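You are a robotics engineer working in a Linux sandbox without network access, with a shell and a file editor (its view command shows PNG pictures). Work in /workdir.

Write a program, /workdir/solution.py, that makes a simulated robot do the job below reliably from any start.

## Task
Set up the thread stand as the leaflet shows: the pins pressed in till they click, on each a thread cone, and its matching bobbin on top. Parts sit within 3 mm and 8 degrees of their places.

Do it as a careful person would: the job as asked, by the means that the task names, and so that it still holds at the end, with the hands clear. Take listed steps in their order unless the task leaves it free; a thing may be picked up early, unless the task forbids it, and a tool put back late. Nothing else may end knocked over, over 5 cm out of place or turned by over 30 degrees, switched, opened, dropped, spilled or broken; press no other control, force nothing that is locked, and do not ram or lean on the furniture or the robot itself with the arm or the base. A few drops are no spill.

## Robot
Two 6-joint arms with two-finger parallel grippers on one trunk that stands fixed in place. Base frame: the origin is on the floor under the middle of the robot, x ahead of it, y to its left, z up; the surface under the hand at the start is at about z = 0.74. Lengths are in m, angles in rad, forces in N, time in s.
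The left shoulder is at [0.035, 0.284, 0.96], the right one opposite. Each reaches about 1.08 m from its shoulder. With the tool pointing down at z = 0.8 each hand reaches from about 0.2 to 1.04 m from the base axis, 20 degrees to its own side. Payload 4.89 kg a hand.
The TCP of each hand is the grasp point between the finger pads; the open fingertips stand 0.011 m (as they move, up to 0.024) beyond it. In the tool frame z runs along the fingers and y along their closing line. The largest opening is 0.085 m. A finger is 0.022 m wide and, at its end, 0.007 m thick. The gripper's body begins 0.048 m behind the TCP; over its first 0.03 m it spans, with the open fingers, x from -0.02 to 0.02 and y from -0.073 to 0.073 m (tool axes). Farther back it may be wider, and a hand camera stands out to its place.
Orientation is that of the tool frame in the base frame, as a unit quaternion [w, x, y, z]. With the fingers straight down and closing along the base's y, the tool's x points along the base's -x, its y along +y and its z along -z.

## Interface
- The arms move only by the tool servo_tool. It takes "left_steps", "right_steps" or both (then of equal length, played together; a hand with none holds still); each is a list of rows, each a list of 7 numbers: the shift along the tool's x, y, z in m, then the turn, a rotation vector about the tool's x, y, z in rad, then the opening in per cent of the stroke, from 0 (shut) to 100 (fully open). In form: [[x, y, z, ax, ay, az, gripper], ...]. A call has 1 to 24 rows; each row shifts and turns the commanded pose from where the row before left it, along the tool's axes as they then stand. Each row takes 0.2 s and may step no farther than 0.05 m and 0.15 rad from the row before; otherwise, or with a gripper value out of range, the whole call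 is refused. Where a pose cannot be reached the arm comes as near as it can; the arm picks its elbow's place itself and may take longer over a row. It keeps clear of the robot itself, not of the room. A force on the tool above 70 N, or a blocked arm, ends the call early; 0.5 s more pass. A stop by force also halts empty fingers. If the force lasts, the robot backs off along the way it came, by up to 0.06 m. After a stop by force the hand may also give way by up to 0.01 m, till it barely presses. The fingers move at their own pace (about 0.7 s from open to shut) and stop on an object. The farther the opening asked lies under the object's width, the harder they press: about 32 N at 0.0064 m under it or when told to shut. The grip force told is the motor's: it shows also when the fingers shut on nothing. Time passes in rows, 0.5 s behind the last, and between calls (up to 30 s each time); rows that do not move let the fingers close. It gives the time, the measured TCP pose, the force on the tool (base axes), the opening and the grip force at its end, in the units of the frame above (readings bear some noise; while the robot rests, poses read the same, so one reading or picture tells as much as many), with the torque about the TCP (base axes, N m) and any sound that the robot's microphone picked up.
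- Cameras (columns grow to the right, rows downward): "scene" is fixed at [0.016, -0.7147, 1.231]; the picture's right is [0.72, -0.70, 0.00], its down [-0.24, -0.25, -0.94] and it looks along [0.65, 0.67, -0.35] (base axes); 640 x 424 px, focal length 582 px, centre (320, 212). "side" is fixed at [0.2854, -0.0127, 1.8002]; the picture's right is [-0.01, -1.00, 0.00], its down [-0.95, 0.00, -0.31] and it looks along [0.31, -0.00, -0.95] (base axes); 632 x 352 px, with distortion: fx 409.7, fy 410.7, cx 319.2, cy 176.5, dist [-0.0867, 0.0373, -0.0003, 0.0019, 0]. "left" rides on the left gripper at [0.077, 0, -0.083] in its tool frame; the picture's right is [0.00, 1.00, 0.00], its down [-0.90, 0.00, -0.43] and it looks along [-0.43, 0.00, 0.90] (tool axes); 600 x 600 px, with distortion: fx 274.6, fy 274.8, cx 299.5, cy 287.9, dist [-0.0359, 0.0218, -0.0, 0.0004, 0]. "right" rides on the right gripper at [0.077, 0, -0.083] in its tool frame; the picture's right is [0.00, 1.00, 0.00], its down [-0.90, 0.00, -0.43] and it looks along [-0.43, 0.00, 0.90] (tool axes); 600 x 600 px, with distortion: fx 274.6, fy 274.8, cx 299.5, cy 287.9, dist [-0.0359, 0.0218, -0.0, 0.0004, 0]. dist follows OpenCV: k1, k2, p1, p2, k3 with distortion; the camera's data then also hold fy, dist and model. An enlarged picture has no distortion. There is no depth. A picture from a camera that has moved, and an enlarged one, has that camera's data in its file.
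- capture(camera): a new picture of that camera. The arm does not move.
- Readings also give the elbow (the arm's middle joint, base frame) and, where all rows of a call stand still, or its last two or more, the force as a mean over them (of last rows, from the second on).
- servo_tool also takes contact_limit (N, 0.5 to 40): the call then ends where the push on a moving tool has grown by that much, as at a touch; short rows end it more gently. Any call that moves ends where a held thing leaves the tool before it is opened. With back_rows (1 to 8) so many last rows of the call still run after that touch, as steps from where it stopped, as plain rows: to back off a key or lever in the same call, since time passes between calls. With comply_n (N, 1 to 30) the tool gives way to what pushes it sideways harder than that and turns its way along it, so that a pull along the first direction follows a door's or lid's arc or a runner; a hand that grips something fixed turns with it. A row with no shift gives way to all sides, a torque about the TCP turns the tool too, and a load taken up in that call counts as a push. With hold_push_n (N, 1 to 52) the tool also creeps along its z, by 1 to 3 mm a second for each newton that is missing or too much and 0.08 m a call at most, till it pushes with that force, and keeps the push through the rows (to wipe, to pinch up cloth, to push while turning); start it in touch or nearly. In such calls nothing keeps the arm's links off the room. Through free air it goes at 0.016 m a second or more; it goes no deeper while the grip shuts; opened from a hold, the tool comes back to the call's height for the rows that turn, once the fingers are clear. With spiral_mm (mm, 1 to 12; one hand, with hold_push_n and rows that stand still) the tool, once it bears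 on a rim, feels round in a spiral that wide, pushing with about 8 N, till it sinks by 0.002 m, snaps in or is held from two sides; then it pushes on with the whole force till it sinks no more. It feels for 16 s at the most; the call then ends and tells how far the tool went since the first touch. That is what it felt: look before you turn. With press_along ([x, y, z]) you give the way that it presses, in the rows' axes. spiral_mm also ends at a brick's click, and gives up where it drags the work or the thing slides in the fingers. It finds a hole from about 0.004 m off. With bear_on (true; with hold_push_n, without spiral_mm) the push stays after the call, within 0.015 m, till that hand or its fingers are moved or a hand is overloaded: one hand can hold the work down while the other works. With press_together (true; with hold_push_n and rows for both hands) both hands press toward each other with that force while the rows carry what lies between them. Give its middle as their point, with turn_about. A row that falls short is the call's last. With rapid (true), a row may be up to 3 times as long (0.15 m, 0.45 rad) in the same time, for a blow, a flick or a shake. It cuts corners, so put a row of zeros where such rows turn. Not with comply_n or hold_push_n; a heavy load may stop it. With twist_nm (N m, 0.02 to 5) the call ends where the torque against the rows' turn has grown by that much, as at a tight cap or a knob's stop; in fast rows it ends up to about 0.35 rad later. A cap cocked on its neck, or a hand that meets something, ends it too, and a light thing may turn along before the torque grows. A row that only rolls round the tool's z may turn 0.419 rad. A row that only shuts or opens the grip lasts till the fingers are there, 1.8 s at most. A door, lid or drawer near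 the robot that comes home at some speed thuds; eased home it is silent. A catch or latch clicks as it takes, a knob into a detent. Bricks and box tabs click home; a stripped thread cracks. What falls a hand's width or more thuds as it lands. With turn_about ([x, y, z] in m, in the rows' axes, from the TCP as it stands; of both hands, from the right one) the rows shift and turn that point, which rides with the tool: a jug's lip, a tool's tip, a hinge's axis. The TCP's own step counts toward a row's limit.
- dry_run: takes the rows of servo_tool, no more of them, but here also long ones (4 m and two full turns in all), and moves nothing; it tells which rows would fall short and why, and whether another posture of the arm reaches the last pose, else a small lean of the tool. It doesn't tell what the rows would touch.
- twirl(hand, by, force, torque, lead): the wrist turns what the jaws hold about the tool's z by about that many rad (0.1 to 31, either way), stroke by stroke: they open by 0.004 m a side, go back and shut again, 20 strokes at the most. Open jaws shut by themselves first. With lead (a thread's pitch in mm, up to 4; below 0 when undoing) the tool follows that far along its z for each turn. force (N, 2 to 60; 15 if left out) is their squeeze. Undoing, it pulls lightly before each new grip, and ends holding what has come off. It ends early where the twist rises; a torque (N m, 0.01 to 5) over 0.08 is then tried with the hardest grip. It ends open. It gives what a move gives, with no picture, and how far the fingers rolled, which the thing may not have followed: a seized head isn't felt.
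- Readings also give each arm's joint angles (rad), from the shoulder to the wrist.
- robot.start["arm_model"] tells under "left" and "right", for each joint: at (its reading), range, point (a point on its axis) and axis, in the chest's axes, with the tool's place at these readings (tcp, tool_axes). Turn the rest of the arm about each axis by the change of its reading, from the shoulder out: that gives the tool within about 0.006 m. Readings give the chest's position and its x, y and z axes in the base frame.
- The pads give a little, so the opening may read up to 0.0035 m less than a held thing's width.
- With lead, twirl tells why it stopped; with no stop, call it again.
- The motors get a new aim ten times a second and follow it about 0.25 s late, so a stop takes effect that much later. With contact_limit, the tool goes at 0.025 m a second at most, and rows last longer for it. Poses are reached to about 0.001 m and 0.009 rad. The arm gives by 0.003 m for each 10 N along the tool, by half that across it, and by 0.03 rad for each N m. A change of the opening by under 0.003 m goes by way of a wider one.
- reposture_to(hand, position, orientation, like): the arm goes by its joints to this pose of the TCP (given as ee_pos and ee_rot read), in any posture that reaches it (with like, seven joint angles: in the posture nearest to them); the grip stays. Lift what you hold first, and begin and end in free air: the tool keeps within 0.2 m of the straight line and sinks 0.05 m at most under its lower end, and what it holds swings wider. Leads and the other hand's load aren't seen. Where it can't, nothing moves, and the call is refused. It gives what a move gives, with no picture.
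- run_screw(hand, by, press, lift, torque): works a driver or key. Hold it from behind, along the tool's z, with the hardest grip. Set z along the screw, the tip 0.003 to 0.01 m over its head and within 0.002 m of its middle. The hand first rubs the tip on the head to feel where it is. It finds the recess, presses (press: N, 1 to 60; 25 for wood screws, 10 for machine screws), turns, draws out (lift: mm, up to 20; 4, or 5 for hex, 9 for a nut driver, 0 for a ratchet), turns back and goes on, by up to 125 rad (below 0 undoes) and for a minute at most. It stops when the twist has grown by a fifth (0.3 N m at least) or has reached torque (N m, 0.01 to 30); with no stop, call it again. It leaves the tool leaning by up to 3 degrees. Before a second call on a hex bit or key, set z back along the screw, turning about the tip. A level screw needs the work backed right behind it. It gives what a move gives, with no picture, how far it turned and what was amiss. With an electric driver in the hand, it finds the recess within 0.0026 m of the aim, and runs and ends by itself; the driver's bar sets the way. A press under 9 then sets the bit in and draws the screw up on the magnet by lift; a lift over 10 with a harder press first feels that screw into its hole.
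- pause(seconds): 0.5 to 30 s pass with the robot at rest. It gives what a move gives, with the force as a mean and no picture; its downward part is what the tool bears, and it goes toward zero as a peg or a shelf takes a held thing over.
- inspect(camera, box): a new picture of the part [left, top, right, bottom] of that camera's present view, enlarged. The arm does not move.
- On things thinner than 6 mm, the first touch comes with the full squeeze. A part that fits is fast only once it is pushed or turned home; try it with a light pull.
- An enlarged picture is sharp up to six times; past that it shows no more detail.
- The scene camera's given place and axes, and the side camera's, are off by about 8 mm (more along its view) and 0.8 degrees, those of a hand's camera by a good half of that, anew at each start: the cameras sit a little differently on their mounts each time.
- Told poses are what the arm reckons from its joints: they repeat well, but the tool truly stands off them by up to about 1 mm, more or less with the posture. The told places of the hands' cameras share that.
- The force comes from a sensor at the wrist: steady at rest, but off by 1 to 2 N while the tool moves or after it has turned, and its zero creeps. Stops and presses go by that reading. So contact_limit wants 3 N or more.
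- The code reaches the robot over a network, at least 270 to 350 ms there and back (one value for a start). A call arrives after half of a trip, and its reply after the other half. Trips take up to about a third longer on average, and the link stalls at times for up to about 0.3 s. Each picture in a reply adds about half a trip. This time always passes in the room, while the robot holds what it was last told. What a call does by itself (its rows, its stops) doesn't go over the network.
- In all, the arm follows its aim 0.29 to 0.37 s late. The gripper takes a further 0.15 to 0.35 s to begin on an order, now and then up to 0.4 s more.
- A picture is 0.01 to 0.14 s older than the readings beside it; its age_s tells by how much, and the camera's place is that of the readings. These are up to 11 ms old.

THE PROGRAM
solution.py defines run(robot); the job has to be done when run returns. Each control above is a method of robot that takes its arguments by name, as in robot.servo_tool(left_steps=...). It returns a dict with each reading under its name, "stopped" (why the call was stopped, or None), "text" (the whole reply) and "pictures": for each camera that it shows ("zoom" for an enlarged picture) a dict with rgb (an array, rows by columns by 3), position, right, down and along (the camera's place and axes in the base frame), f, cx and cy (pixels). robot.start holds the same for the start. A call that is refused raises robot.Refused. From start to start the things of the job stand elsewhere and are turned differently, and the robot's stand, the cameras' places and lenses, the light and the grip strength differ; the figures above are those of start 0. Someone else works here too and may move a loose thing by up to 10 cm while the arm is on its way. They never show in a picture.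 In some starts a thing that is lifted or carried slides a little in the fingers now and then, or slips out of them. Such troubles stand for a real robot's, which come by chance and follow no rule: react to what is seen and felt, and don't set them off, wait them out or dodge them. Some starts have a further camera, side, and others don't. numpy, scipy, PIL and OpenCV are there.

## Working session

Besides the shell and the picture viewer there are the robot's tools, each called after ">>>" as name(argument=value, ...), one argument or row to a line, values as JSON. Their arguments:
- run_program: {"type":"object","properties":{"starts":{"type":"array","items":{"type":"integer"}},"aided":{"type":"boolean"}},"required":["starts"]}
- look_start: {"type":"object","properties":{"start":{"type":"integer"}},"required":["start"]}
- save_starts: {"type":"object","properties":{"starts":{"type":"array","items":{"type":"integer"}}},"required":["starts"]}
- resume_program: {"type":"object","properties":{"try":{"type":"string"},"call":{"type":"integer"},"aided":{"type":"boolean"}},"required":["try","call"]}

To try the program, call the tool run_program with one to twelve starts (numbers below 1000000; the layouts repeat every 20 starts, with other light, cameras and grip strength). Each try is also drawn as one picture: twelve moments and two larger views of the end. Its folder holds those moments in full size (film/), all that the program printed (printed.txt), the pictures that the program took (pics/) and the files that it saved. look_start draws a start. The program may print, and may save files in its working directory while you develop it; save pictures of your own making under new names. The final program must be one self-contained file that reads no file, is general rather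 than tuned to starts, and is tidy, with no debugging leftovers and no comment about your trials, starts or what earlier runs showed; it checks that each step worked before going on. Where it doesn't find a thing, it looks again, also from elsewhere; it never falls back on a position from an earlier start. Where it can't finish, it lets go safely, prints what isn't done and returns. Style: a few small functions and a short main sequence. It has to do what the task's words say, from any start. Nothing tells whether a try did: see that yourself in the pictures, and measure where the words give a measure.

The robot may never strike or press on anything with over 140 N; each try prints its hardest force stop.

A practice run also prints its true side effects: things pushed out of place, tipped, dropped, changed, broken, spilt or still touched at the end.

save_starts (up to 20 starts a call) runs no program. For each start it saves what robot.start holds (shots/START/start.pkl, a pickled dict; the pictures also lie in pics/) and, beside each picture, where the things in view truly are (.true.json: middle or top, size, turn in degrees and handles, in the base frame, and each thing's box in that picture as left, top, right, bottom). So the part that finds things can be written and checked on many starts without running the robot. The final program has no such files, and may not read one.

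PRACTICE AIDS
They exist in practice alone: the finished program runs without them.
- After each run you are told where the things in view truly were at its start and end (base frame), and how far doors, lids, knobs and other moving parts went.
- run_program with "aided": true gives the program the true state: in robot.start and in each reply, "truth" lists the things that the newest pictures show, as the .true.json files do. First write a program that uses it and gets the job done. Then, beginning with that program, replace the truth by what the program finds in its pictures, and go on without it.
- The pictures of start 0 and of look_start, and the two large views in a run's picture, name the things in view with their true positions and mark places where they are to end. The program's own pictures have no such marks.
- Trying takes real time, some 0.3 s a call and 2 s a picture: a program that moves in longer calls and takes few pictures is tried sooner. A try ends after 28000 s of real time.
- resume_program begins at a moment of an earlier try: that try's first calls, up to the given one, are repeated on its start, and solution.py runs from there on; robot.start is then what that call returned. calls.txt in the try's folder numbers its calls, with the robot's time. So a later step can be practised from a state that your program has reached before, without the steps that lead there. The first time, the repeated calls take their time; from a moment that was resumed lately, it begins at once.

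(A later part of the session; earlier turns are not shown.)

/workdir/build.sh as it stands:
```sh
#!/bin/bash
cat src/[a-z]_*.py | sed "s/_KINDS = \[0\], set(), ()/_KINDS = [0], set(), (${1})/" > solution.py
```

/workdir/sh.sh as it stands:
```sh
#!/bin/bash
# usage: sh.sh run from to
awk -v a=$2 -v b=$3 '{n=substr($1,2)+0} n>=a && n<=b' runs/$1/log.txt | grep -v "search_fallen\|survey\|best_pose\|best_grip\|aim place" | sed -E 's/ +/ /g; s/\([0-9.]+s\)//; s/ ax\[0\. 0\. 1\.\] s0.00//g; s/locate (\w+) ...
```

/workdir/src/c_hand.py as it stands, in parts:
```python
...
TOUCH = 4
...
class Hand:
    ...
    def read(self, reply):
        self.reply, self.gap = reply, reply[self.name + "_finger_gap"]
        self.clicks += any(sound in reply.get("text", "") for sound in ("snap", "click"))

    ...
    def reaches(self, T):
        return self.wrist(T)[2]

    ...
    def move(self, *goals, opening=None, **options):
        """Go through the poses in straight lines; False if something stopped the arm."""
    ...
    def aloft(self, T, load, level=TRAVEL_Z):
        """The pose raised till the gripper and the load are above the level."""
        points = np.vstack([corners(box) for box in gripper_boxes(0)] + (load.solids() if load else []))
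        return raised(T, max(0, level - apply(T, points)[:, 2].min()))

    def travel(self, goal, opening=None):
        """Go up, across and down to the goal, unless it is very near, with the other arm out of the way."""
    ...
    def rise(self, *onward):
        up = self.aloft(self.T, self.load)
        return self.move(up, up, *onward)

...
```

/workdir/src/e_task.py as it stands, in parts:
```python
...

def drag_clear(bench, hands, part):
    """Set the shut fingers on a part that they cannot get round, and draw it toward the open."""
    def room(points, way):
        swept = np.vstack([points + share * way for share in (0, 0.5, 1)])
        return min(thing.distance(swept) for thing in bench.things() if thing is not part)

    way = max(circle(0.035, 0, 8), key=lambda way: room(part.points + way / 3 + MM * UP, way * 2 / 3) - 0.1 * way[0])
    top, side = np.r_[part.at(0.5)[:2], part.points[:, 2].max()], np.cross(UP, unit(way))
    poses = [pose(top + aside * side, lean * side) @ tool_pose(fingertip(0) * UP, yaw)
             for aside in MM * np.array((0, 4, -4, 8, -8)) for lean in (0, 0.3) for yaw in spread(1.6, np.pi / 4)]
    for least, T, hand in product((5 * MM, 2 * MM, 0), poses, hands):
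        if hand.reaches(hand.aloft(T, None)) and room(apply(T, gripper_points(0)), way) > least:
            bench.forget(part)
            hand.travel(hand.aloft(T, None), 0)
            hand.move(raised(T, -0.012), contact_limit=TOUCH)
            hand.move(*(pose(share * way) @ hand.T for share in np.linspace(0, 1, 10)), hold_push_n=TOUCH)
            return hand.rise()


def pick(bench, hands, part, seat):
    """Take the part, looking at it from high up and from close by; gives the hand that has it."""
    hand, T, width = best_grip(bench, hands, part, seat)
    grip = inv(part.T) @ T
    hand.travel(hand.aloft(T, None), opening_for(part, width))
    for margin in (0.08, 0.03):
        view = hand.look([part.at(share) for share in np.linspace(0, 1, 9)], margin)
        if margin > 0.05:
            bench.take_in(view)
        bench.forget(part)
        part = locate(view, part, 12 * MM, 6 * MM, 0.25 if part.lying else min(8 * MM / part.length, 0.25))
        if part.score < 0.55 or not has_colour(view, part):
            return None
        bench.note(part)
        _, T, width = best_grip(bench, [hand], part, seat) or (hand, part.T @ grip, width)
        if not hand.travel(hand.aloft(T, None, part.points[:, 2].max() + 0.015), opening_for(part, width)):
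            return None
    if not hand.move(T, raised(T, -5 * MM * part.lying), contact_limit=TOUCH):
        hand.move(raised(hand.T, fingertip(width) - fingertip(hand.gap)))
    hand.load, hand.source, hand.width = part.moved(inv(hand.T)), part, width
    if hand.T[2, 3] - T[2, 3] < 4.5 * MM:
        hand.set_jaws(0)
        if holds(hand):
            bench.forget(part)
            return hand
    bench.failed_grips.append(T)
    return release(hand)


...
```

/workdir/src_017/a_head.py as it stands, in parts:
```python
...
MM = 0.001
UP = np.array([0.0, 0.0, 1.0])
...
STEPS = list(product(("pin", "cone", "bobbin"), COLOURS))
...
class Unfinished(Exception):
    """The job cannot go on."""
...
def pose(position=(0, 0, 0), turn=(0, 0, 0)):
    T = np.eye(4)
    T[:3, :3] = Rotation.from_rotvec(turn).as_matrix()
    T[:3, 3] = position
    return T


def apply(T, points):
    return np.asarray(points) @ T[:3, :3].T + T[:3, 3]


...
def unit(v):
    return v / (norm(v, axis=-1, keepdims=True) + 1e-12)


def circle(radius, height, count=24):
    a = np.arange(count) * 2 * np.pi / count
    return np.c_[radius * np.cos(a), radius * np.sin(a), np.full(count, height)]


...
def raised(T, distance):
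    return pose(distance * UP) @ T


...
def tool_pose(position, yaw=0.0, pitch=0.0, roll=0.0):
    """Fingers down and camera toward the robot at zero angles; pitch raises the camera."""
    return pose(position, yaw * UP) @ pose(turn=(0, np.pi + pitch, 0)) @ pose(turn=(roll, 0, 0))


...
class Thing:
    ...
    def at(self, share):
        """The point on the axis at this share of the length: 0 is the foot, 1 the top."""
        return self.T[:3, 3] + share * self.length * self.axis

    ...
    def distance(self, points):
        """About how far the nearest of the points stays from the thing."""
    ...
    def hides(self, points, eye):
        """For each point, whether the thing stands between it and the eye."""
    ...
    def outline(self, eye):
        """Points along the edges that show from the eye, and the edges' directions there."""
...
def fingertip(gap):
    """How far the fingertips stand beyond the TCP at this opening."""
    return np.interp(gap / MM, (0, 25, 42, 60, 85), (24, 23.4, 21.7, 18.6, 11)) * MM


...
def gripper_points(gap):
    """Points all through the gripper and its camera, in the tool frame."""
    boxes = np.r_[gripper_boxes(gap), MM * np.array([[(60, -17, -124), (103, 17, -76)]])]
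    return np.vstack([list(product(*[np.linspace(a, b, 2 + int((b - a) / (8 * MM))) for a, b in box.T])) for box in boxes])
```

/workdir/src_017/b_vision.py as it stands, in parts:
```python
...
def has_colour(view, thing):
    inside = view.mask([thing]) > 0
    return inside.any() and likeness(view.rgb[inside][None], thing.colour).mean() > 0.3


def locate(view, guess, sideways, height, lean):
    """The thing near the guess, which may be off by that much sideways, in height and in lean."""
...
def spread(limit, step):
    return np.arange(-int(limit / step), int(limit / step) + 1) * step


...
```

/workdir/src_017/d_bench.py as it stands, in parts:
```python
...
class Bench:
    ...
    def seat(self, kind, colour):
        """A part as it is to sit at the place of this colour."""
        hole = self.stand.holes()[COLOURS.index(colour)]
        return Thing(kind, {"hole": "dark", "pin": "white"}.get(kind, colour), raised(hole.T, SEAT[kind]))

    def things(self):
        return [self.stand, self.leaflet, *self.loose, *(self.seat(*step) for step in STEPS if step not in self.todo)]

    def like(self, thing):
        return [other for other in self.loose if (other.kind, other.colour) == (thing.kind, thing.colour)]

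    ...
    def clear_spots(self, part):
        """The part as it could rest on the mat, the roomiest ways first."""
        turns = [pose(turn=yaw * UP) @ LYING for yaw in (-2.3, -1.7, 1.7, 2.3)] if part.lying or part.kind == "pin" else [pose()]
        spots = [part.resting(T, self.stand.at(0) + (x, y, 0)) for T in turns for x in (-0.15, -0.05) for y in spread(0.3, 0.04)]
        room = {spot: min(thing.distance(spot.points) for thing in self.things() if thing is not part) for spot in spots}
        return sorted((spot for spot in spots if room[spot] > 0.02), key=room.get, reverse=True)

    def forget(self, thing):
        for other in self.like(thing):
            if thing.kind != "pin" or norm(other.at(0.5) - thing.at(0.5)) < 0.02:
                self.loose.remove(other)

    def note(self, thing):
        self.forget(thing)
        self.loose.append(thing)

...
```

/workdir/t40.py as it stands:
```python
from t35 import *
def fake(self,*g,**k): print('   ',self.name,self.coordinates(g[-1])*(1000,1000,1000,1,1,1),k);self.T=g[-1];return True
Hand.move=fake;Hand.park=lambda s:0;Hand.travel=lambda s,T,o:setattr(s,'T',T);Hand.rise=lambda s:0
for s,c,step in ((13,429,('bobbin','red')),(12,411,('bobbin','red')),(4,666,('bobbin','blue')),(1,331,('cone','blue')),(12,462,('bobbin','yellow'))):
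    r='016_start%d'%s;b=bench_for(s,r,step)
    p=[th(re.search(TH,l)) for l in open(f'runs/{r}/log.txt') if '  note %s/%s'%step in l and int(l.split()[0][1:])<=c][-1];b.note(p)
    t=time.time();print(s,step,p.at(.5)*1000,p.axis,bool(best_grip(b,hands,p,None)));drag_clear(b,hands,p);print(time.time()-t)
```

View /workdir/runs/020_start13/film.png

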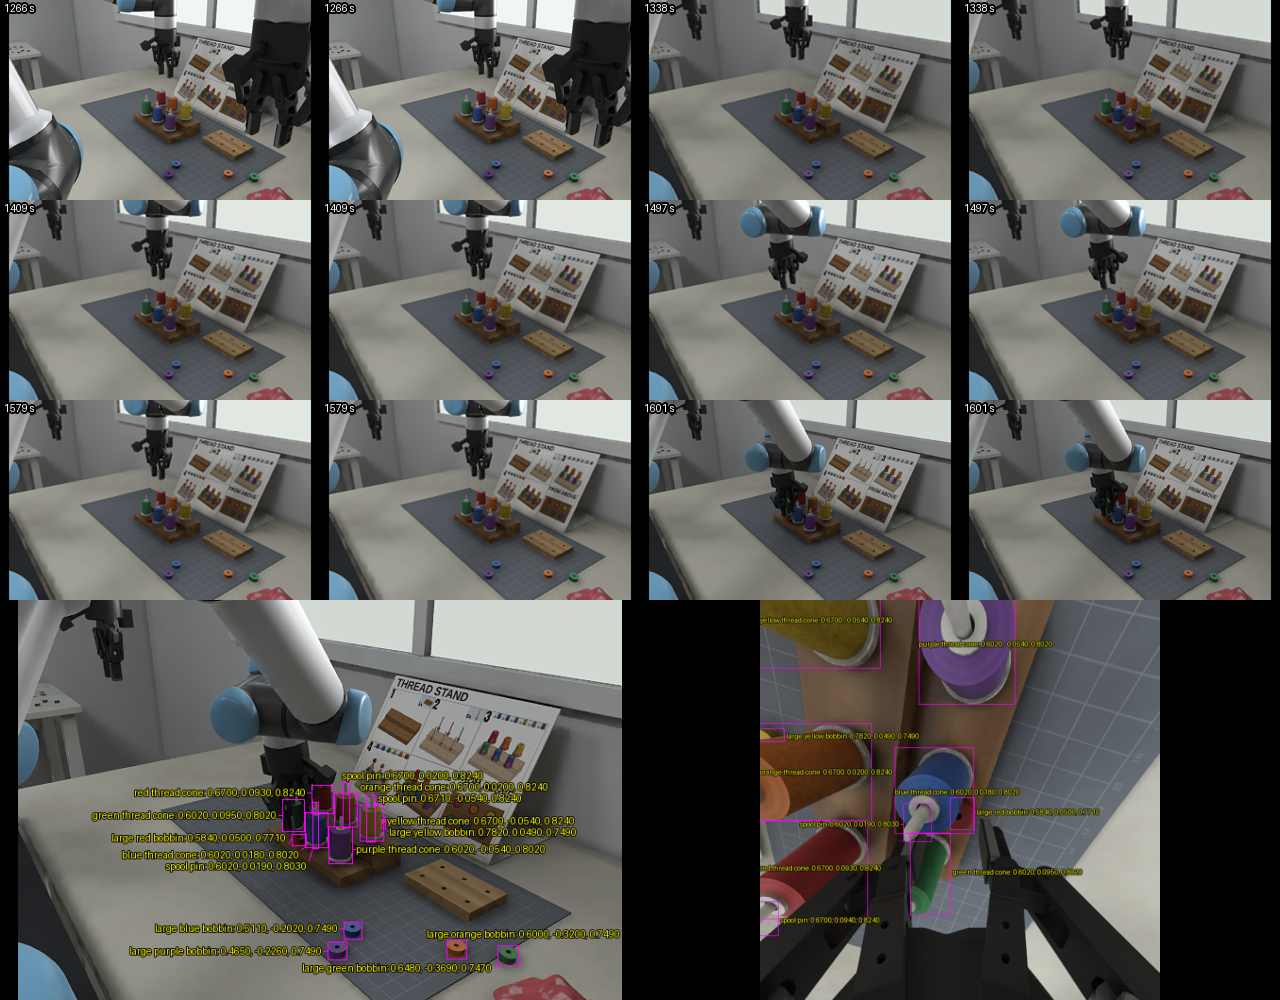

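```bash
cd /workdir && ls runs | tr '\n' ' '; echo; for d in runs/0*; do [ -f $d/log.txt ] || continue; grep -q DEVDROP $d/log.txt && dev=D || dev=; n=$(awk '/choose mount|pick mount/ {match($0,/(pin|cone|bobbin)\/[a-z]+/); k=substr($0,RSTART,RLENGTH)} /left the tool/ {printf "%s@%s ", k, $1}' $d/log.txt); [ -n "$n" ] && echo "$d $dev $n"; done | cut -c1-200
```

```text
002_start0 003_start0 004_start0 005_start0 006_start0 006_start20 007_start15 008_start10 008_start12 008_start18 008_start19 008_start2 008_start3 008_start5 008_start7 009_start0 009_start4 010_start1 010_start10 010_start11 010_start12 010_start13 010_start2 010_start3 010_start5 010_start6 010_start7 010_start8 010_start9 011_start14 011_start3 012_start10 012_start15 012_start16 012_start17 012_start18 012_start19 012_start21 012_start22 012_start23 012_start24 012_start25 012_start9 013_start0 013_start10 013_start15 013_start3 014_start1 014_start12 014_start4 014_start7 015_start7 016_start1 016_start12 016_start13 016_start4 017_start15 017_start18 017_start23 017_start26 017_start27 017_start28 017_start29 017_start30 017_start31 017_start32 017_start33 017_start34 018_start29 019_start13 020_start13 
runs/010_start2  cone/purple@#228 
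runs/012_start15  pin/white@#111 pin/white@#301 
runs/012_start18  pin/white@#47 pin/white@#155 
runs/012_start23  pin/white@#97 
runs/013_start10 D pin/white@#51 
runs/013_start15 D pin/white@#100 
runs/014_start4 D cone/red@#175 
runs/014_start7 D pin/white@#97 
runs/017_start15  bobbin/blue@#305 
runs/017_start18  cone/blue@#206 
runs/017_start27  pin/white@#140 
runs/017_start28  cone/red@#143 
runs/017_start29  pin/white@#127 pin/white@#145 
```

```bash
cd /workdir && cat dev.py t33.py t35.py | cut -c1-260; python t40.py
```

```text
import pickle,glob,json,time,sys
for f in sorted(glob.glob('/workdir/src/[a-y]_*.py')): exec(compile(open(f).read(),f,'exec'))
np.set_printoptions(precision=2,suppress=True,linewidth=200)
def draw(view,things,box=None,k=1):
    im=(np.clip(view.rgb,0,1)[:,:,::-1]*255).astype('u1').copy();im=cv2.resize(im,None,fx=k,fy=k,interpolation=cv2.INTER_CUBIC)
    for t in things:
        P,px,n,s=view.edges(t)
        for p in px[s]:
            q=np.round((p+.5)*k-.5).astype(int);im[q[1],q[0]]=(0,255,0) if t.colour!='green' else (0,0,255)
            if k>1: im[q[1]+1,q[0]]=im[q[1],q[0]+1]=im[q[1],q[0]]
        if s.any(): cv2.putText(im,'%.2f'%t.score,tuple((px[s].max(0)*k).astype(int)),0,.4,(255,255,0))
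    return im
def tile(ims,cols,S=None,path='/workdir/v/a.png'):
    if S: ims=[cv2.resize(i,(S,S),interpolation=cv2.INTER_AREA) for i in ims]
    ims=list(ims)
    while len(ims)%cols: ims.append(ims[0]*0)
    cv2.imwrite(path,np.vstack([np.hstack(ims[i:i+cols]) for i in range(0,len(ims),cols)]))
def load(run):
    log=pickle.load(open(f'/workdir/runs/{run}/views.pkl','rb'));fs=sorted(glob.glob(f'/workdir/runs/{run}/pics/*zoom.png'),key=lambda f:int(f.split('/')[-1].split('_')[0]));out=[]
    for e,f in zip(log,fs):
        v=View(cv2.imread(f)[:,:,::-1].astype('f4')/255,e['T'],e['f'],e['centre'],e['tool'],e['gap'],Thing(*e['held']) if e['held'] else None)
        v.hand,v.by,v.file=e['hand'],e['by'],f;out.append(v)
    return out
def truth(n):
    out={}
    for f in glob.glob(f'/workdir/shots/{n%20}/pics/*.true.json'):
        d=json.load(open(f));d=d if isinstance(d,list) else d.get('things',d)
        for t in d:
            w=t['name'].split();kind=w[-1]
            if kind!='pin': out[kind,w[0] if kind=='cone' else w[1]]=t
    return out
def crop(view,things,r=None,S=200):
    c=np.round(view.project(things[0].at(.5))).astype(int);r=r or int((things[0].length*.4+.018)/view.pixel_size(things[0].at(.5)))
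    big=cv2.copyMakeBorder(view.rgb,r,r,r,r,0);c=np.clip(c,0,599)
    k=S/(2*r);sub=cv2.resize(big[c[1]:c[1]+2*r,c[0]:c[0]+2*r],(S,S),interpolation=cv2.INTER_CUBIC)
    return draw(replace(view,rgb=sub,f=view.f*k,centre=(view.centre-c+r+.5)*k-.5,held=None),things)
import re
def view_at(run,call):
    idx={int(m[1]):int(m[2]) for m in (re.match(r'#(\d+) \S+ +view (\d+)',l) for l in open(f'/workdir/runs/{run}/log.txt')) if m}
    log=pickle.load(open(f'/workdir/runs/{run}/views.pkl','rb'));fs=sorted(glob.glob(f'/workdir/runs/{run}/pics/*zoom.png'),key=lambda f:int(f.split('/')[-1].split('_')[0]))
    e,f=log[idx[call]],fs[idx[call]+len(fs)-len(log)]
    return View(cv2.imread(f)[:,:,::-1].astype('f4')/255,e['T'],e['f'],e['centre'],e['tool'],e['gap'],Thing(*e['held']) if e['held'] else None)
def fits(run,who):
    vec=lambda s:np.array(s.split(),float)
    def th(k,c,p,a,s):
        a=vec(a);a[2]=np.sqrt(max(0,1-a[0]**2-a[1]**2));return Thing(k,c,pose(vec(p)*MM,np.cross(UP,a)),float(s))
    for l in open(f'/workdir/runs/{run}/log.txt'):
        m=re.search(r'#(\d+) \S+ locate (\w+) +(\w+)/(\w+)@\[(.*?)\] ax\[(.*?)\] s(\S+) (.*?)-> \S+@\[(.*?)\] ax\[(.*?)\] s(\S+)',l)
        if m and m[2] in who: yield int(m[1]),m[2],m[8],th(m[3],m[4],m[5],m[6],m[7]),th(m[3],m[4],m[9],m[10],m[11])
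def runs(*pats): return [d.split('/')[-1] for p in pats for d in sorted(glob.glob('/workdir/runs/'+p))]
from dev import *
from t32 import stand_of
vec=lambda s:np.array(s.replace(',',' ').split(),float)
def th(m):
    a=unit(vec(m[4]));r=np.cross(UP,a);r=unit(r)*np.arccos(np.clip(a[2],-1,1));return Thing(m[1],m[2],pose(vec(m[3])*MM,r),float(m[5]))
TH=r'(\w+)/(\w+)@\[(.*?)\] ax\[(.*?)\] s([\d.]+)'
def cases(r):
    """(call, wide?, part, spot, known, truth middle)"""
    b=Bench(stand_of(r),list(STEPS));out=[];pend=[];true={}
    for l in open(f'runs/{r}/log.txt'):
        n=int(l.split()[0][1:]) if l[0]=='#' else 0;ts=[th(m) for m in re.finditer(TH,l)]
        if '  note' in l:
            for c in pend:
                if c[5] is None and ts[0].kind=='pin' and ts[0].lying and n-c[0]<12: c[5]=ts[0].at(.5)
            b.note(ts[0])
        elif 'TRUE' in l and 'cone' in l: true[l.split()[3]]=vec(re.search(r'\[(.*?)\]',l)[1])
        elif 'pick mount' in l: b.forget(ts[0])
        elif 'place place' in l or 'place mount' in l:
            w=l.split();k=(w[5],w[6])
            if 'True' in l and k in b.todo: b.todo.remove(k)
        elif 'search_fallen' in l:
            wide=' 0.15 ->' in l;spot=vec(re.search(r's[\d.]+ \[(.*?)\]',l)[1]) if wide else ts[0].at(.5)
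            c=[n,wide,Thing(ts[0].kind,ts[0].colour),spot,[t for t in b.things() if t.kind not in HOLES],true.get(ts[0].colour)];pend.append(c)
    return [c for c in pend if c[5] is not None and abs(c[5]-c[3])[:2].max()<(.14 if c[1] else .03)]
if __name__=='__main__':
  for r in runs('012_start15','012_start18','012_start23','013_start[03]','013_start15','014*')[int(sys.argv[1])::2]:
    seen={}
    for n,wide,part,spot,known,true in cases(r):
        k=tuple(true.round(2));seen[k]=seen.get(k,0)+wide
        if wide and seen[k]<3:
            v=view_at(r,n);g=search_fallen(v,part,spot,.15,known);d=np.array([norm((x.at(.5)-true)[:2]) for x in g])
            print(r,n,part.kind,part.colour,'OK ' if d[0]<.03 else 'BAD','true %.2f false %.2f'%(max([x.score for x,e in zip(g,d) if e<.03]+[0]),max([x.score for x,e in zip(g,d) if e>=.03]+[0])),flush=True)
from t33 import *
class R: start=pickle.load(open('shots/0/start.pkl','rb'))
hands=right,left=Hand(R,'right'),Hand(R,'left');right.other,left.other=left,right
def mk(kind,col,mid,ax):
    a=unit(np.array(ax,float));r=unit(np.cross(UP,a))*np.arccos(a[2]);t=Thing(kind,col,pose(turn=r));return t.moved(pose(np.array(mid)*MM-t.at(.5)))
def bench_for(s,r,step):
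    b=Bench(stand_of(r),STEPS[STEPS.index(step):])
    for (k,c),t in truth(s).items():
        if (k,c) in b.todo: b.note(mk(k,c,np.array(t['centre'])*1000,(0,0,1)))
    b.note(Thing('block','wood',b.stand.T@pose((.075,-.235,0))));return b
if __name__=='__main__':
  for s,col,mid,ax in ((1,'yellow',(797.6,76.3,759.6),(-.81,-.59,-.09)),(12,'orange',(831.4,-68.3,759.7),(-.96,.25,-.09)),(12,'yellow',(849,-147,759.5),(-.1,.99,-.08)),(4,'purple',(651,16.7,765.4),(0,.95,-.33)),(7,'blue',(612,-93,791),(-.67,-.5,-.54)),(1,'gree
    b=bench_for(s,'014_start%d'%s,('cone',col));p=mk('cone',col,mid,ax);b.note(p)
    try:
        part,goal=choose(b,hands,b.seat('cone',col));h,T,w=best_grip(b,hands,part,goal);print(s,col,part.kind,part.colour,bool(goal),h.name,h.coordinates(T),w)
    except Unfinished as e: print(s,col,e)
13 ('bobbin', 'red') [617.25  49.65 770.58] [-0.15 -0.06  0.99] False
    right [610.16  57.65 789.19  -1.57   0.    -0.3 ] {'contact_limit': 4}
    right [575.16  57.65 789.19  -1.57   0.    -0.3 ] {'hold_push_n': 4}
3.3058953285217285
12 ('bobbin', 'red') [ 671.98 -103.73  778.58] [ 0.28 -0.96 -0.02] False
4.39448881149292
4 ('bobbin', 'blue') [730.97  13.28 786.09] [-0.91 -0.    0.41] False
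    right [734.97  13.28 812.03   0.     0.    -0.  ] {'contact_limit': 4}
    right [734.97 -21.72 812.03   0.     0.    -0.  ] {'hold_push_n': 4}
2.471477746963501
1 ('cone', 'blue') [605.4  -17.41 781.9 ] [ 0.07 -0.99 -0.09] True
    right [605.4  -17.41 817.36  -1.57   0.    -0.  ] {'contact_limit': 4}
    right [570.4  -17.41 817.36  -1.57   0.    -0.  ] {'hold_push_n': 4}
0.7922313213348389
12 ('bobbin', 'yellow') [ 867.41 -184.42  749.16] [ 0.17 -0.    0.98] True
    right [ 867.41 -184.42  769.04    0.      0.     -0.  ] {'contact_limit': 4}
    right [ 832.41 -184.42  769.04    0.      0.     -0.  ] {'hold_push_n': 4}
0.23177695274353027
```

```bash
cd /workdir && python - <<'E'
import re
s=open('src/e_task.py').read()
a=s.index('def drag_clear');b=s.index('def pick(')
s=s[:a]+'''def drag_clear(bench, hands, part):
    """Set the shut fingers on a part that they cannot get round, and draw it toward the open."""
    track = [np.zeros(3)]
    for _ in range(10):
        track.append(max(track[-1] + circle(3 * MM, 0, 16),
                         key=lambda shift: bench.room(part.points + shift + 3 * MM * UP, part) + (norm(shift) - shift[0] / 4) / 2))
    top, side = np.r_[part.at(0.5)[:2], part.points[:, 2].max()], np.cross(UP, unit(track[-1] - track[5]))
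    poses = [pose(top + aside * side, lean * side) @ tool_pose(fingertip(0) * UP, yaw)
             for aside in sorted(spread(10 * MM, 3 * MM), key=abs) for lean in (0, 0.3) for yaw in spread(1.6, np.pi / 2)]
    swept = [bench.room(np.vstack([apply(T, gripper_points(0)) + shift for shift in track[::3]]), part) for T in poses]
    for i, hand in product(np.argsort(-np.minimum(swept, 2 * MM), kind="stable"), hands):
        if swept[i] > -2 * MM and hand.reaches(hand.aloft(poses[i], None)):
            bench.forget(part)
            hand.travel(hand.aloft(poses[i], None), 0)
            hand.move(raised(poses[i], -0.012), contact_limit=TOUCH)
            hand.move(*(pose(shift) @ hand.T for shift in track), hold_push_n=TOUCH)
            return hand.rise()
    raise Unfinished(f"the {part.colour} {part.kind} lies where the fingers cannot get at it")


'''+s[b:]
s=s.replace('''        part = locate(view, part, 12 * MM, 6 * MM, 0.25 if part.lying else min(8 * MM / part.length, 0.25))
        if part.score < 0.55 or not has_colour(view, part):
            return None
        bench.note(part)
''','''        if bench.shows(part, view.eye):
            part = locate(view, part, 12 * MM, 6 * MM, 0.25 if part.lying else min(8 * MM / part.length, 0.25))
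            if part.score < 0.55 or not has_colour(view, part):
                return None
            bench.note(part)
''')
open('src/e_task.py','w').write(s)
s=open('src/d_bench.py').read()
s=s.replace('''    def like(self, thing):''','''    def room(self, points, part):
        """How far the points stay from all things but this part."""
        return min(thing.distance(points) for thing in self.things() if thing is not part)

    def shows(self, part, eye):
        """Whether the mounted parts leave most of this one in sight."""
        points = part.outline(eye)[0]
        hidden = [self.seat(*step).hides(points, eye) for step in STEPS if step not in self.todo]
        return np.any(hidden, 0).mean() < 0.25

    def like(self, thing):''')
s=s.replace('''{spot: min(thing.distance(spot.points) for thing in self.things() if thing is not part) for spot in spots}''','{spot: self.room(spot.points, part) for spot in spots}')
open('src/d_bench.py','w').write(s)
E
sed -i 's/drag_clear(b,hands,p);print/\n    try: drag_clear(b,hands,p)\n    except Unfinished as e: print(e)\n    print(b.stand.at(0)*1000);print/; s/None)));$/None)))/' t40.py; python t40.py
```

```text
13 ('bobbin', 'red') [617.25  49.65 770.58] [-0.15 -0.06  0.99] False
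    right [610.25  50.76 789.19  -1.58  -0.05  -0.3 ] {'contact_limit': 4}
    right [586.07  64.31 789.19  -1.58  -0.05  -0.3 ] {'hold_push_n': 4}
[636.4  20.2 743. ]
2.039668560028076
12 ('bobbin', 'red') [ 671.98 -103.73  778.58] [ 0.28 -0.96 -0.02] False
    right [ 666.58 -109.21  802.32   -1.55    0.11   -0.28] {'contact_limit': 4}
    right [ 639.51 -121.67  802.32   -1.55    0.11   -0.28] {'hold_push_n': 4}
[687.7 -78.4 743. ]
1.717879056930542
4 ('bobbin', 'blue') [730.97  13.28 786.09] [-0.91 -0.    0.41] False
    right [733.82  12.35 812.03   0.     0.    -0.  ] {'contact_limit': 4}
    right [724.64 -15.82 812.03   0.     0.    -0.  ] {'hold_push_n': 4}
[736.2  20.  743. ]
2.0207161903381348
1 ('cone', 'blue') [605.4  -17.41 781.9 ] [ 0.07 -0.99 -0.09] True
    right [605.4  -17.41 817.36  -1.57   0.    -0.  ] {'contact_limit': 4}
    right [577.65 -26.42 817.36  -1.57   0.    -0.  ] {'hold_push_n': 4}
[637.3  19.8 743. ]
1.853088617324829
12 ('bobbin', 'yellow') [ 867.41 -184.42  749.16] [ 0.17 -0.    0.98] True
    right [ 867.41 -184.42  769.04    0.      0.     -0.  ] {'contact_limit': 4}
    right [ 837.41 -184.42  769.04    0.      0.     -0.  ] {'hold_push_n': 4}
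[687.7 -78.4 743. ]
1.16093111038208
```

```bash
cd /workdir && python - <<'E'
s=open('src/e_task.py').read()
s=s.replace('''    track = [np.zeros(3)]
    for _ in range(10):
        track.append(max(track[-1] + circle(3 * MM, 0, 16),
                         key=lambda shift: bench.room(part.points + shift + 3 * MM * UP, part) + (norm(shift) - shift[0] / 4) / 2))
''','''    track = bench.way_out(part)
''')
open('src/e_task.py','w').write(s)
s=open('src/d_bench.py').read()
s=s.replace('''    def shows(self, part, eye):''','''    def way_out(self, part):
        """Shifts, 3 mm apart, that lead the part through the middle of the gaps around it."""
        waist = part.points * (1, 1, 0) + (part.points[:, 2].min() + 12 * MM) * UP
        track = [np.zeros(3)]
        for _ in range(10):
            shifts = track[-1] + circle(3 * MM, 0, 16)
            track.append(max(shifts, key=lambda shift: self.room(waist + shift, part) + norm(shift) / 2 - shift[0] / 8))
        return track

    def shows(self, part, eye):''')
open('src/d_bench.py','w').write(s)
E
python t40.py | head -15; python mkresume.py 016_start13 429 bobbin red
```

```text
13 ('bobbin', 'red') [617.25  49.65 770.58] [-0.15 -0.06  0.99] False
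    right [610.16  52.65 789.19  -1.57   0.    -0.3 ] {'contact_limit': 4}
    right [588.19  60.54 789.19  -1.57   0.    -0.3 ] {'hold_push_n': 4}
[636.4  20.2 743. ]
1.9837427139282227
12 ('bobbin', 'red') [ 671.98 -103.73  778.58] [ 0.28 -0.96 -0.02] False
    right [ 665.79 -108.3   802.32   -1.56    0.07   -0.29] {'contact_limit': 4}
    right [ 641.19 -122.03  802.32   -1.56    0.07   -0.29] {'hold_push_n': 4}
[687.7 -78.4 743. ]
1.6328890323638916
4 ('bobbin', 'blue') [730.97  13.28 786.09] [-0.91 -0.    0.41] False
    right [736.51  10.99 812.03   0.     0.    -0.  ] {'contact_limit': 4}
    right [725.48 -14.41 812.03   0.     0.    -0.  ] {'hold_push_n': 4}
[736.2  20.  743. ]
1.8900790214538574
```

>>> resume_program(
  try="016_start13",
  call=429,
)

```text
start 13: the program ran to its end; ended at 1354 s after 29 calls; force stops 0; side effects: none; picture: runs/021_start13/film.png
truly, at the start (base frame, m): red thread cone middle [0.603, 0.292, 0.771], turned -105.0 degrees; large red bobbin middle [0.465, -0.089, 0.749], turned 98.0 degrees; orange thread cone middle [0.467, 0.149, 0.771], turned 40.0 degrees; large orange bobbin middle [0.6, -0.32, 0.749], turned 27.0 degrees; yellow thread cone middle [0.509, 0.366, 0.771], turned 127.0 degrees; large yellow bobbin middle [0.782, 0.049, 0.749], turned -160.0 degrees; green thread cone middle [0.471, 0.271, 0.771], turned -35.0 degrees; large green bobbin middle [0.648, -0.369, 0.747], turned -68.0 degrees; blue thread cone middle [0.723, 0.214, 0.771], turned 30.0 degrees; large blue bobbin middle [0.511, -0.202, 0.749], turned -88.0 degrees; purple thread cone middle [0.603, 0.227, 0.771], turned -179.0 degrees; large purple bobbin middle [0.465, -0.226, 0.749], turned 175.0 degrees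; spool pin middle [0.688, -0.167, 0.798], turned -90.0 degrees; spool pin middle [0.688, -0.215, 0.798], turned -90.0 degrees; spool pin middle [0.688, -0.263, 0.798], turned -90.0 degrees; spool pin middle [0.736, -0.167, 0.798], turned -90.0 degrees
truly, at the end (base frame, m): red thread cone middle [0.67, 0.093, 0.824], turned 83.0 degrees; large red bobbin middle [0.67, 0.093, 0.858], turned 72.0 degrees; orange thread cone middle [0.67, 0.02, 0.824], turned -9.0 degrees; large orange bobbin middle [0.6, -0.32, 0.749], turned 27.0 degrees; yellow thread cone middle [0.67, -0.054, 0.824], turned 84.0 degrees; large yellow bobbin middle [0.782, 0.049, 0.749], turned -160.0 degrees; green thread cone middle [0.602, 0.095, 0.802], turned 52.0 degrees; large green bobbin middle [0.648, -0.369, 0.747], turned -68.0 degrees; blue thread cone middle [0.602, 0.021, 0.802], turned -7.0 degrees; large blue bobbin middle [0.511, -0.202, 0.749], turned -88.0 degrees; purple thread cone middle [0.602, -0.054, 0.802], turned 128.0 degrees; large purple bobbin middle [0.465, -0.226, 0.749], turned 175.0 degrees; spool pin middle [0.67, 0.094, 0.824], turned -90.0 degrees; spool pin middle [0.671, -0.054, 0.824], turned -90.0 degrees; spool pin middle [0.602, 0.02, 0.803], turned -90.0 degrees; spool pin middle [0.67, 0.02, 0.824], turned -105.0 degrees
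t [125, 1353.3] cpu 25
```

```bash
cd /workdir && ./sh.sh 021_start13 100 135 170; python mkresume.py 016_start12 411 bobbin red
```

```text
#100 choose -> (bobbin/red@[618.1 50. 764.9] ax[-0.147 -0.061 0.987] s0.00 None) 
#101 l 16 [ 421. 520.8 1039.1] F [1.0, 1.9, -1.9] gap 47.2 0.1 
#102 r 21 [609.2 52.5 925.3] F [2.1, -2.6, -0.6] gap 0.0 26.0 
#103 r 4 cl4 [609.5 52.4 800.4] F [0.7, 0.3, 1.2] gap 0.0 25.3 stopped in row 4 (right hand): TOUCH
#104 r 11 {'hold_push_n': 4} [589.1 60.8 800.4] F [2.9, 0.1, 7.8] gap 0.0 25.1 
#105 r 5 [589.8 60.5 921.2] F [0.1, 0.4, 0.2] gap 0.0 25.7 
#105 drag_clear mount (right left) bobbin/red@[618.1 50. 764.9] ax[-0.147 -0.061 0.987] s0.00 -> True 
#106 r 20 [ 631.4 60.5 1015.2] F [-1.7, 2.7, 0.4] gap 0.0 25.6 
#108 r 7 [636.1 58.2 949.2] F [-2.3, 1.9, 1.0] gap 0.0 25.5 
#109 view 1 right hunt T[635.9 57.3 949.6][ 0.004 -0.003 0. ]
#109 note bobbin/red@[597.8 57.5 765. ] ax[-0.164 -0.039 0.986] s0.89
#109 choose -> (bobbin/red@[597.8 57.5 765. ] ax[-0.164 -0.039 0.986] s0.89 bobbin/red@[670.2 94.2 852. ]) 
#110 r 22 [594.3 57.4 924.8] F [-4.2, 5.3, 1.4] gap 38.8 0.1 
#111 view 2 right pick T[593.8 56.9 924.7][ 1.821 0.009 -0.17 ]
#112 r 8 [594. 56. 818.3] F [-4.4, 5.0, 2.0] gap 38.8 0.2 
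#113 view 3 right pick T[593. 55.6 818.5][ 1.831 0.002 -0.164]
#114 r 2 [594.4 57.2 818.3] F [-4.2, 5.2, 1.8] gap 38.8 0.0 
#115 r 2 cl4 [594.8 57.5 791.5] F [0.0, -0.2, 0.6] gap 38.8 0.0 stopped in row 2 (right hand): TOUCH
#116 r 1 [594.6 57.3 792.2] F [-0.3, -0.2, -0.3] gap 38.8 0.1 
#117 r 1 [594.7 57.3 792.5] F [0.2, 0.0, -0.1] gap 26.0 31.7 
#117 pick -> right 
#118 r 11 [671.4 109.9 931.6] F [0.2, 0.0, -0.5] gap 26.0 31.9 
#119 view 4 right aim T[671. 109.5 931.7][ 1.567 -0.001 -0.002]
#119 see_load -> bobbin/red@[670.5 109.1 904. ] ax[0. 0. 1.] s0.54 
#119 see_load -> bobbin/red@[670. 109.1 904.1] ax[ 0.161 -0.003 0.987] s0.88 
#119 aim -> cone/red@[669.3 92.7 796. ] ax[-0. -0. 1.] s0.83 
#120 r 3 [666.6 93.6 906.7] F [0.5, -0.2, -0.4] gap 26.0 32.1 
#121 r 1 cl4 [666.9 93.8 879.5] F [-0.1, -0.2, 0.3] gap 26.0 32.1 stopped in row 1 (right hand): TOUCH
#122 r 1 [667. 93.8 879.5] F [-0.3, -0.4, -0.2] gap 26.0 31.4 
#122 insert place right T[665.9 93.2 879.4][ 1.567 0.001 -0.163] -> True 
#123 r 1 [667. 93.8 879.5] F [-0.2, -0.3, -0.2] gap 38.8 0.0 
#124 r 3 [666.9 93.8 924.7] F [-0.1, -0.2, -0.7] gap 38.8 0.1 
#125 view 5 right sits T[666.2 93.1 924.7][ 1.567 -0.001 -0.165]
#125 sits -> bobbin/red@[669.6 92.5 852.3] ax[-0. -0. 1.] s0.80 
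#125 sits place right bobbin/red@[669.3 92.7 852. ] -> True 
#125 place place right bobbin red -> True 
```

>>> resume_program(
  try="016_start12",
  call=411,
)

```text
start 12: the program ran to its end; ended at 1486 s after 89 calls; force stops 0; side effects: none; picture: runs/022_start12/film.png
truly, at the start (base frame, m): red thread cone middle [0.736, 0.274, 0.771], turned -71.0 degrees; large red bobbin middle [0.525, -0.48, 0.746], turned 0.0 degrees; orange thread cone middle [0.749, 0.08, 0.771], turned -38.0 degrees; large orange bobbin middle [0.659, -0.437, 0.749], turned 161.0 degrees; yellow thread cone middle [0.572, -0.056, 0.771], turned -97.0 degrees; large yellow bobbin middle [0.843, -0.024, 0.749], turned 143.0 degrees; green thread cone middle [0.695, 0.207, 0.771], turned -151.0 degrees; large green bobbin middle [0.52, -0.136, 0.749], turned 11.0 degrees; blue thread cone middle [0.49, 0.042, 0.77], turned -46.0 degrees; large blue bobbin middle [0.838, -0.35, 0.749], turned -54.0 degrees; purple thread cone middle [0.814, 0.176, 0.771], turned -61.0 degrees; large purple bobbin middle [0.823, -0.121, 0.749], turned 118.0 degrees; spool pin middle [0.738, -0.267, 0.798], turned -90.0 degrees; spool pin middle [0.738, -0.315, 0.798], turned -90.0 degrees; spool pin middle [0.738, -0.363, 0.798], turned -90.0 degrees; spool pin middle [0.786, -0.267, 0.798], turned -90.0 degrees
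truly, at the end (base frame, m): red thread cone middle [0.722, -0.006, 0.824], turned -86.0 degrees; large red bobbin middle [0.722, -0.006, 0.858], turned 76.0 degrees; orange thread cone middle [0.722, -0.08, 0.824], turned -157.0 degrees; large orange bobbin middle [0.659, -0.437, 0.749], turned 161.0 degrees; yellow thread cone middle [0.721, -0.154, 0.824], turned -89.0 degrees; large yellow bobbin middle [0.843, -0.024, 0.749], turned 143.0 degrees; green thread cone middle [0.652, -0.005, 0.802], turned 143.0 degrees; large green bobbin middle [0.52, -0.136, 0.749], turned 11.0 degrees; blue thread cone middle [0.653, -0.079, 0.802], turned 97.0 degrees; large blue bobbin middle [0.838, -0.35, 0.749], turned -54.0 degrees; purple thread cone middle [0.653, -0.153, 0.802], turned -38.0 degrees; large purple bobbin middle [0.823, -0.121, 0.749], turned 118.0 degrees; spool pin middle [0.722, -0.006, 0.824], turned -105.0 degrees; spool pin middle [0.721, -0.154, 0.824], turned -120.0 degrees; spool pin middle [0.653, -0.08, 0.802], turned -90.0 degrees; spool pin middle [0.721, -0.08, 0.824], turned -105.0 degrees
t [185, 1485.7] cpu 85
```

```bash
cd /workdir && ./sh.sh 022_start12 100 190 150 | grep -E "choose|note|pick ->|_clear|hold_push|heard|place|set_down"; python mkresume.py 016_start4 666 bobbin blue
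```

```text
#100 choose -> (bobbin/red@[670.4 -98.2 778.7] ax[ 0.275 -0.961 -0.02 ] s0.00 None) 
#103 r 11 {'hold_push_n': 4} [ 642.2 -119.9 809.9] F [-1.1, 0.4, 2.4] gap 0.0 26.6 
#104 drag_clear mount (right left) bobbin/red@[670.4 -98.2 778.7] ax[ 0.275 -0.961 -0.02 ] s0.00 -> True 
#108 note bobbin/red@[ 654.7 -102.8 777.6] ax[ 0.392 -0.92 -0.01 ] s0.90
#108 choose -> (bobbin/red@[ 654.7 -102.8 777.6] ax[ 0.392 -0.92 -0.01 ] s0.90 None) 
#111 r 11 {'hold_push_n': 4} [ 667.1 -116. 815.7] F [0.0, 0.6, 2.8] gap 0.0 26.3 
#112 drag_clear mount (right left) bobbin/red@[ 654.7 -102.8 777.6] ax[ 0.392 -0.92 -0.01 ] s0.90 -> True 
#116 note bobbin/red@[ 657.1 -112.3 777.2] ax[-0.387 0.922 0.001] s0.89
#116 choose -> (bobbin/red@[ 657.1 -112.3 777.2] ax[-0.387 0.922 0.001] s0.89 None) 
#119 r 11 {'hold_push_n': 4} [ 635.2 -123.7 812.6] F [-0.6, -0.5, 1.4] gap 0.0 26.4 
#120 drag_clear mount (right left) bobbin/red@[ 657.1 -112.3 777.2] ax[-0.387 0.922 0.001] s0.89 -> True 
#124 note bobbin/red@[ 644.1 -120.5 777.7] ax[-0.391 0.92 -0.013] s0.86
#124 choose -> (bobbin/red@[ 644.1 -120.5 777.7] ax[-0.391 0.92 -0.013] s0.86 None) 
#126 pick -> bobbin/red@[ 644.1 -120.5 777.2] ax[-0.397 0.918 -0.002] s0.91 
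#128 pick -> bobbin/red@[ 644.3 -120.5 777.2] ax[-0.398 0.917 0. ] s0.95 
#133 pick -> None 
#133 choose -> (bobbin/red@[ 644.3 -120.5 777.2] ax[-0.398 0.917 0. ] s0.95 None) 
#136 pick -> bobbin/red@[ 643.9 -120.5 777.1] ax[-0.394 0.919 0.003] s0.71 
#143 pick -> None 
#147 note bobbin/red@[ 639.5 -110.1 777.3] ax[ 0.396 -0.918 -0.004] s0.85
#147 choose -> (bobbin/red@[ 639.5 -110.1 777.3] ax[ 0.396 -0.918 -0.004] s0.85 None) 
#150 r 11 {'hold_push_n': 4} [ 615.1 -126.1 811. ] F [-0.2, -0.2, 0.0] gap 0.0 26.9 
#151 drag_clear mount (right left) bobbin/red@[ 639.5 -110.1 777.3] ax[ 0.396 -0.918 -0.004] s0.85 -> True 
#155 note bobbin/red@[ 630.4 -126.6 777.9] ax[-0.4 0.916 -0.011] s0.91
#155 choose -> (bobbin/red@[ 630.4 -126.6 777.9] ax[-0.4 0.916 -0.011] s0.91 None) 
#157 pick -> bobbin/red@[ 630. -126.6 777.6] ax[-0.412 0.911 0.013] s0.90 
#159 pick -> bobbin/red@[ 630.4 -126.6 777.4] ax[-0.406 0.914 0.004] s0.70 
#163 pick -> right 
#167 set_down set_clear right T[537.9 202.1 772.3][1.444 0.039 0.001] -> None 
#167 set_clear mount (right left) right bobbin/red@[722.1 -4. 852. ] -> None 
#167 choose -> (bobbin/red@[537.4 196.3 756.5] ax[ 0.129 0.989 -0.07 ] s0.70 bobbin/red@[722.1 -4. 852. ]) 
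#170 pick -> bobbin/red@[536.2 196.4 755.8] ax[ 0.133 0.991 -0.002] s0.95 
#172 pick -> bobbin/red@[535.9 196.4 755.2] ax[ 0.134 0.991 -0. ] s0.94 
#176 pick -> left 
#182 insert place left T[713.3 -2.1 875. ][-0.26 -0.501 0.005] -> True 
#185 sits place left bobbin/red@[722.8 -4.3 852. ] -> True 
#185 place place left bobbin red -> True 
```

>>> resume_program(
  try="016_start4",
  call=666,
)

```text
start 4: the program ran to its end; ended at 1987 s after 31 calls; force stops 0; side effects: none; picture: runs/023_start4/film.png
truly, at the start (base frame, m): red thread cone middle [0.617, 0.252, 0.771], turned -86.0 degrees; large red bobbin middle [0.549, -0.073, 0.749], turned 147.0 degrees; orange thread cone middle [0.723, 0.189, 0.771], turned 23.0 degrees; large orange bobbin middle [0.886, -0.023, 0.749], turned 13.0 degrees; yellow thread cone middle [0.56, 0.328, 0.771], turned 160.0 degrees; large yellow bobbin middle [0.605, -0.136, 0.749], turned 2.0 degrees; green thread cone middle [0.873, 0.263, 0.771], turned -85.0 degrees; large green bobbin middle [0.648, -0.239, 0.749], turned 100.0 degrees; blue thread cone middle [0.839, 0.349, 0.771], turned 132.0 degrees; large blue bobbin middle [0.637, -0.001, 0.749], turned 29.0 degrees; purple thread cone middle [0.57, 0.014, 0.771], turned -85.0 degrees; large purple bobbin middle [0.625, 0.127, 0.749], turned 174.0 degrees; spool pin middle [0.788, -0.167, 0.798], turned -90.0 degrees; spool pin middle [0.788, -0.215, 0.798], turned -90.0 degrees; spool pin middle [0.788, -0.263, 0.798], turned -90.0 degrees; spool pin middle [0.836, -0.167, 0.798], turned -90.0 degrees
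truly, at the end (base frame, m): red thread cone middle [0.771, 0.094, 0.824], turned -118.0 degrees; large red bobbin middle [0.772, 0.094, 0.858], turned -20.0 degrees; orange thread cone middle [0.772, 0.021, 0.824], turned 114.0 degrees; large orange bobbin middle [0.772, 0.021, 0.858], turned 7.0 degrees; yellow thread cone middle [0.771, -0.055, 0.824], turned 89.0 degrees; large yellow bobbin middle [0.771, -0.055, 0.858], turned -39.0 degrees; green thread cone middle [0.587, 0.3, 0.76], turned 10.0 degrees; large green bobbin middle [0.647, 0.052, 0.749], turned -36.0 degrees; blue thread cone middle [0.703, 0.02, 0.802], turned 128.0 degrees; large blue bobbin middle [0.726, -0.005, 0.777], turned 68.0 degrees; purple thread cone middle [0.703, -0.053, 0.802], turned -107.0 degrees; large purple bobbin middle [0.625, 0.127, 0.749], turned 174.0 degrees; spool pin middle [0.772, 0.094, 0.825], turned -44.0 degrees; spool pin middle [0.771, -0.054, 0.824], turned -105.0 degrees; spool pin middle [0.703, 0.02, 0.802], turned -90.0 degrees; spool pin middle [0.772, 0.02, 0.825], turned -90.0 degrees
CRASH ~~^^^^^^^^^^^^^^^^^^^^
  File "solution.py", line 1024, in g
    r = f(*a, **k)
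  File "solution.py", line 851, in drag_clear
    raise Unfinished(f"the {part.colour} {part.kind} lies where the fingers cannot get at it")
<run_path>.Unfinished: the blue bobbin lies where the fingers cannot get at it

t [127, 1986.9] cpu 58
```

```bash
cd /workdir && ./sh.sh 023_start4 100 190 150 | grep -E "choose|note|pick ->|_clear|hold_push|heard|place|set_down|cl4"; ./sh.sh 022_start12 124 145 150
```

```text
#100 choose -> (bobbin/blue@[736.2 13.3 783.7] ax[-0.91 -0.003 0.415] s0.00 None) 
#103 r 3 cl4 [736.6 11.1 824.3] F [-0.7, 0.3, 1.1] gap 0.0 27.7 stopped in row 3 (right hand): TOUCH
#104 r 11 {'hold_push_n': 4} [726.7 -14.6 813.4] F [-0.4, 0.3, 0.3] gap 0.0 27.5 
#105 drag_clear mount (right left) bobbin/blue@[736.2 13.3 783.7] ax[-0.91 -0.003 0.415] s0.00 -> True 
#109 note bobbin/blue@[720.6 -3. 778.1] ax[ 0.72 -0.694 -0.004] s0.95
#109 choose -> (bobbin/blue@[720.6 -3. 778.1] ax[ 0.72 -0.694 -0.004] s0.95 None) 
#111 r 4 cl4 [719.6 -9.8 812.6] F [-0.1, -0.4, 1.2] gap 0.0 27.0 stopped in row 4 (right hand): TOUCH
#112 r 11 {'hold_push_n': 4} [696.7 -23.1 810.4] F [-0.6, -0.1, 4.1] gap 0.0 27.1 
#113 drag_clear mount (right left) bobbin/blue@[720.6 -3. 778.1] ax[ 0.72 -0.694 -0.004] s0.95 -> True 
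#119 note bobbin/blue@[719.6 -23.5 776.7] ax[-0.668 0.74 -0.076] s0.79
#119 choose -> (bobbin/blue@[719.6 -23.5 776.7] ax[-0.668 0.74 -0.076] s0.79 None) 
#121 r 4 cl4 [725. -19.7 812.5] F [-0.1, 0.0, 1.5] gap 0.0 24.3 stopped in row 4 (right hand): TOUCH
#122 r 11 {'hold_push_n': 4} [733.1 8.1 812.5] F [0.7, -0.2, 1.4] gap 0.0 27.8 
#123 drag_clear mount (right left) bobbin/blue@[719.6 -23.5 776.7] ax[-0.668 0.74 -0.076] s0.79 -> True 
#127 note bobbin/blue@[735.7 -10.3 753. ] ax[-0.915 0.403 -0.03 ] s0.78
#127 choose -> (bobbin/blue@[735.7 -10.3 753. ] ax[-0.915 0.403 -0.03 ] s0.78 None) 
#124 view 5 right hunt T[ 678.4 -116.7 980.3][ 0.003 0.003 -0.004]
#124 note bobbin/red@[ 644.1 -120.5 777.7] ax[-0.391 0.92 -0.013] s0.86
#124 choose -> (bobbin/red@[ 644.1 -120.5 777.7] ax[-0.391 0.92 -0.013] s0.86 None) 
#125 r 16 [ 637.9 -119.2 925.1] F [-0.4, -1.2, -0.1] gap 32.7 0.1 
#126 view 6 right pick T[ 637.4 -117.8 925. ][-1.165 0.018 0.261]
#126 pick -> bobbin/red@[ 644.1 -120.5 777.2] ax[-0.397 0.918 -0.002] s0.91 
#127 r 8 [ 637. -119.5 830.1] F [-0.6, -1.4, -0.3] gap 32.7 0.0 
#128 view 7 right pick T[ 636.8 -117.9 830.3][-1.156 0.026 0.262]
#128 pick -> bobbin/red@[ 644.3 -120.5 777.2] ax[-0.398 0.917 0. ] s0.95 
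#129 r 12 [ 643.2 -117.4 829.4] F [-0.4, -1.1, -0.4] gap 32.7 0.0 
#130 r 2 cl4 [ 642.7 -117.7 800.9] F [-0.3, 0.3, 0.8] gap 32.7 0.1 stopped in row 2 (right hand): TOUCH
#131 r 1 [ 642.9 -117.7 802. ] F [-0.2, 0.2, -0.1] gap 32.7 0.1 
#132 r 1 [ 642.9 -117.7 802. ] F [-0.3, 0.3, -0.2] gap 32.7 0.1 
#133 r 5 [ 642.9 -117.6 924.3] F [-0.2, 0.0, -0.4] gap 32.7 0.1 
#133 pick -> None 
#133 choose -> (bobbin/red@[ 644.3 -120.5 777.2] ax[-0.398 0.917 0. ] s0.95 None) 
#134 r 24 [ 642.9 -117.6 924.3] F [-2.3, -5.5, -3.5] gap 32.7 0.1 
#135 r 10 [ 643.3 -117.5 923.8] F [-2.8, -6.9, -3.8] gap 32.7 0.0 
#136 view 8 right pick T[ 642.5 -115.7 923.7][ 1.982 -0.026 0.004]
#136 pick -> bobbin/red@[ 643.9 -120.5 777.1] ax[-0.394 0.919 0.003] s0.71 
#137 r 8 [ 642.1 -117.7 829.6] F [-3.0, -6.9, -3.8] gap 32.7 0.0 
#138 view 9 right pick T[ 641.5 -115.9 830. ][ 1.982 -0.035 0.003]
#139 r 2 [ 642.9 -117.3 828.8] F [-3.1, -7.4, -3.9] gap 32.7 0.1 
#140 r 2 cl4 [ 642.9 -117.6 800.7] F [0.0, 0.2, 1.6] gap 32.7 0.6 stopped in row 2 (right hand): TOUCH
#141 r 1 [ 643. -117.4 802. ] F [0.2, 0.0, -0.2] gap 32.7 0.0 
#142 r 1 [ 643.1 -117.4 802. ] F [0.2, 0.1, 0.2] gap 32.7 0.1 
#143 r 5 [ 642.5 -116.8 924.4] F [0.1, 0.3, -0.2] gap 32.7 0.1 
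#143 pick -> None 
#144 r 23 [ 682. -116.3 1020.2] F [1.7, 4.8, 1.8] gap 32.7 0.0 
```

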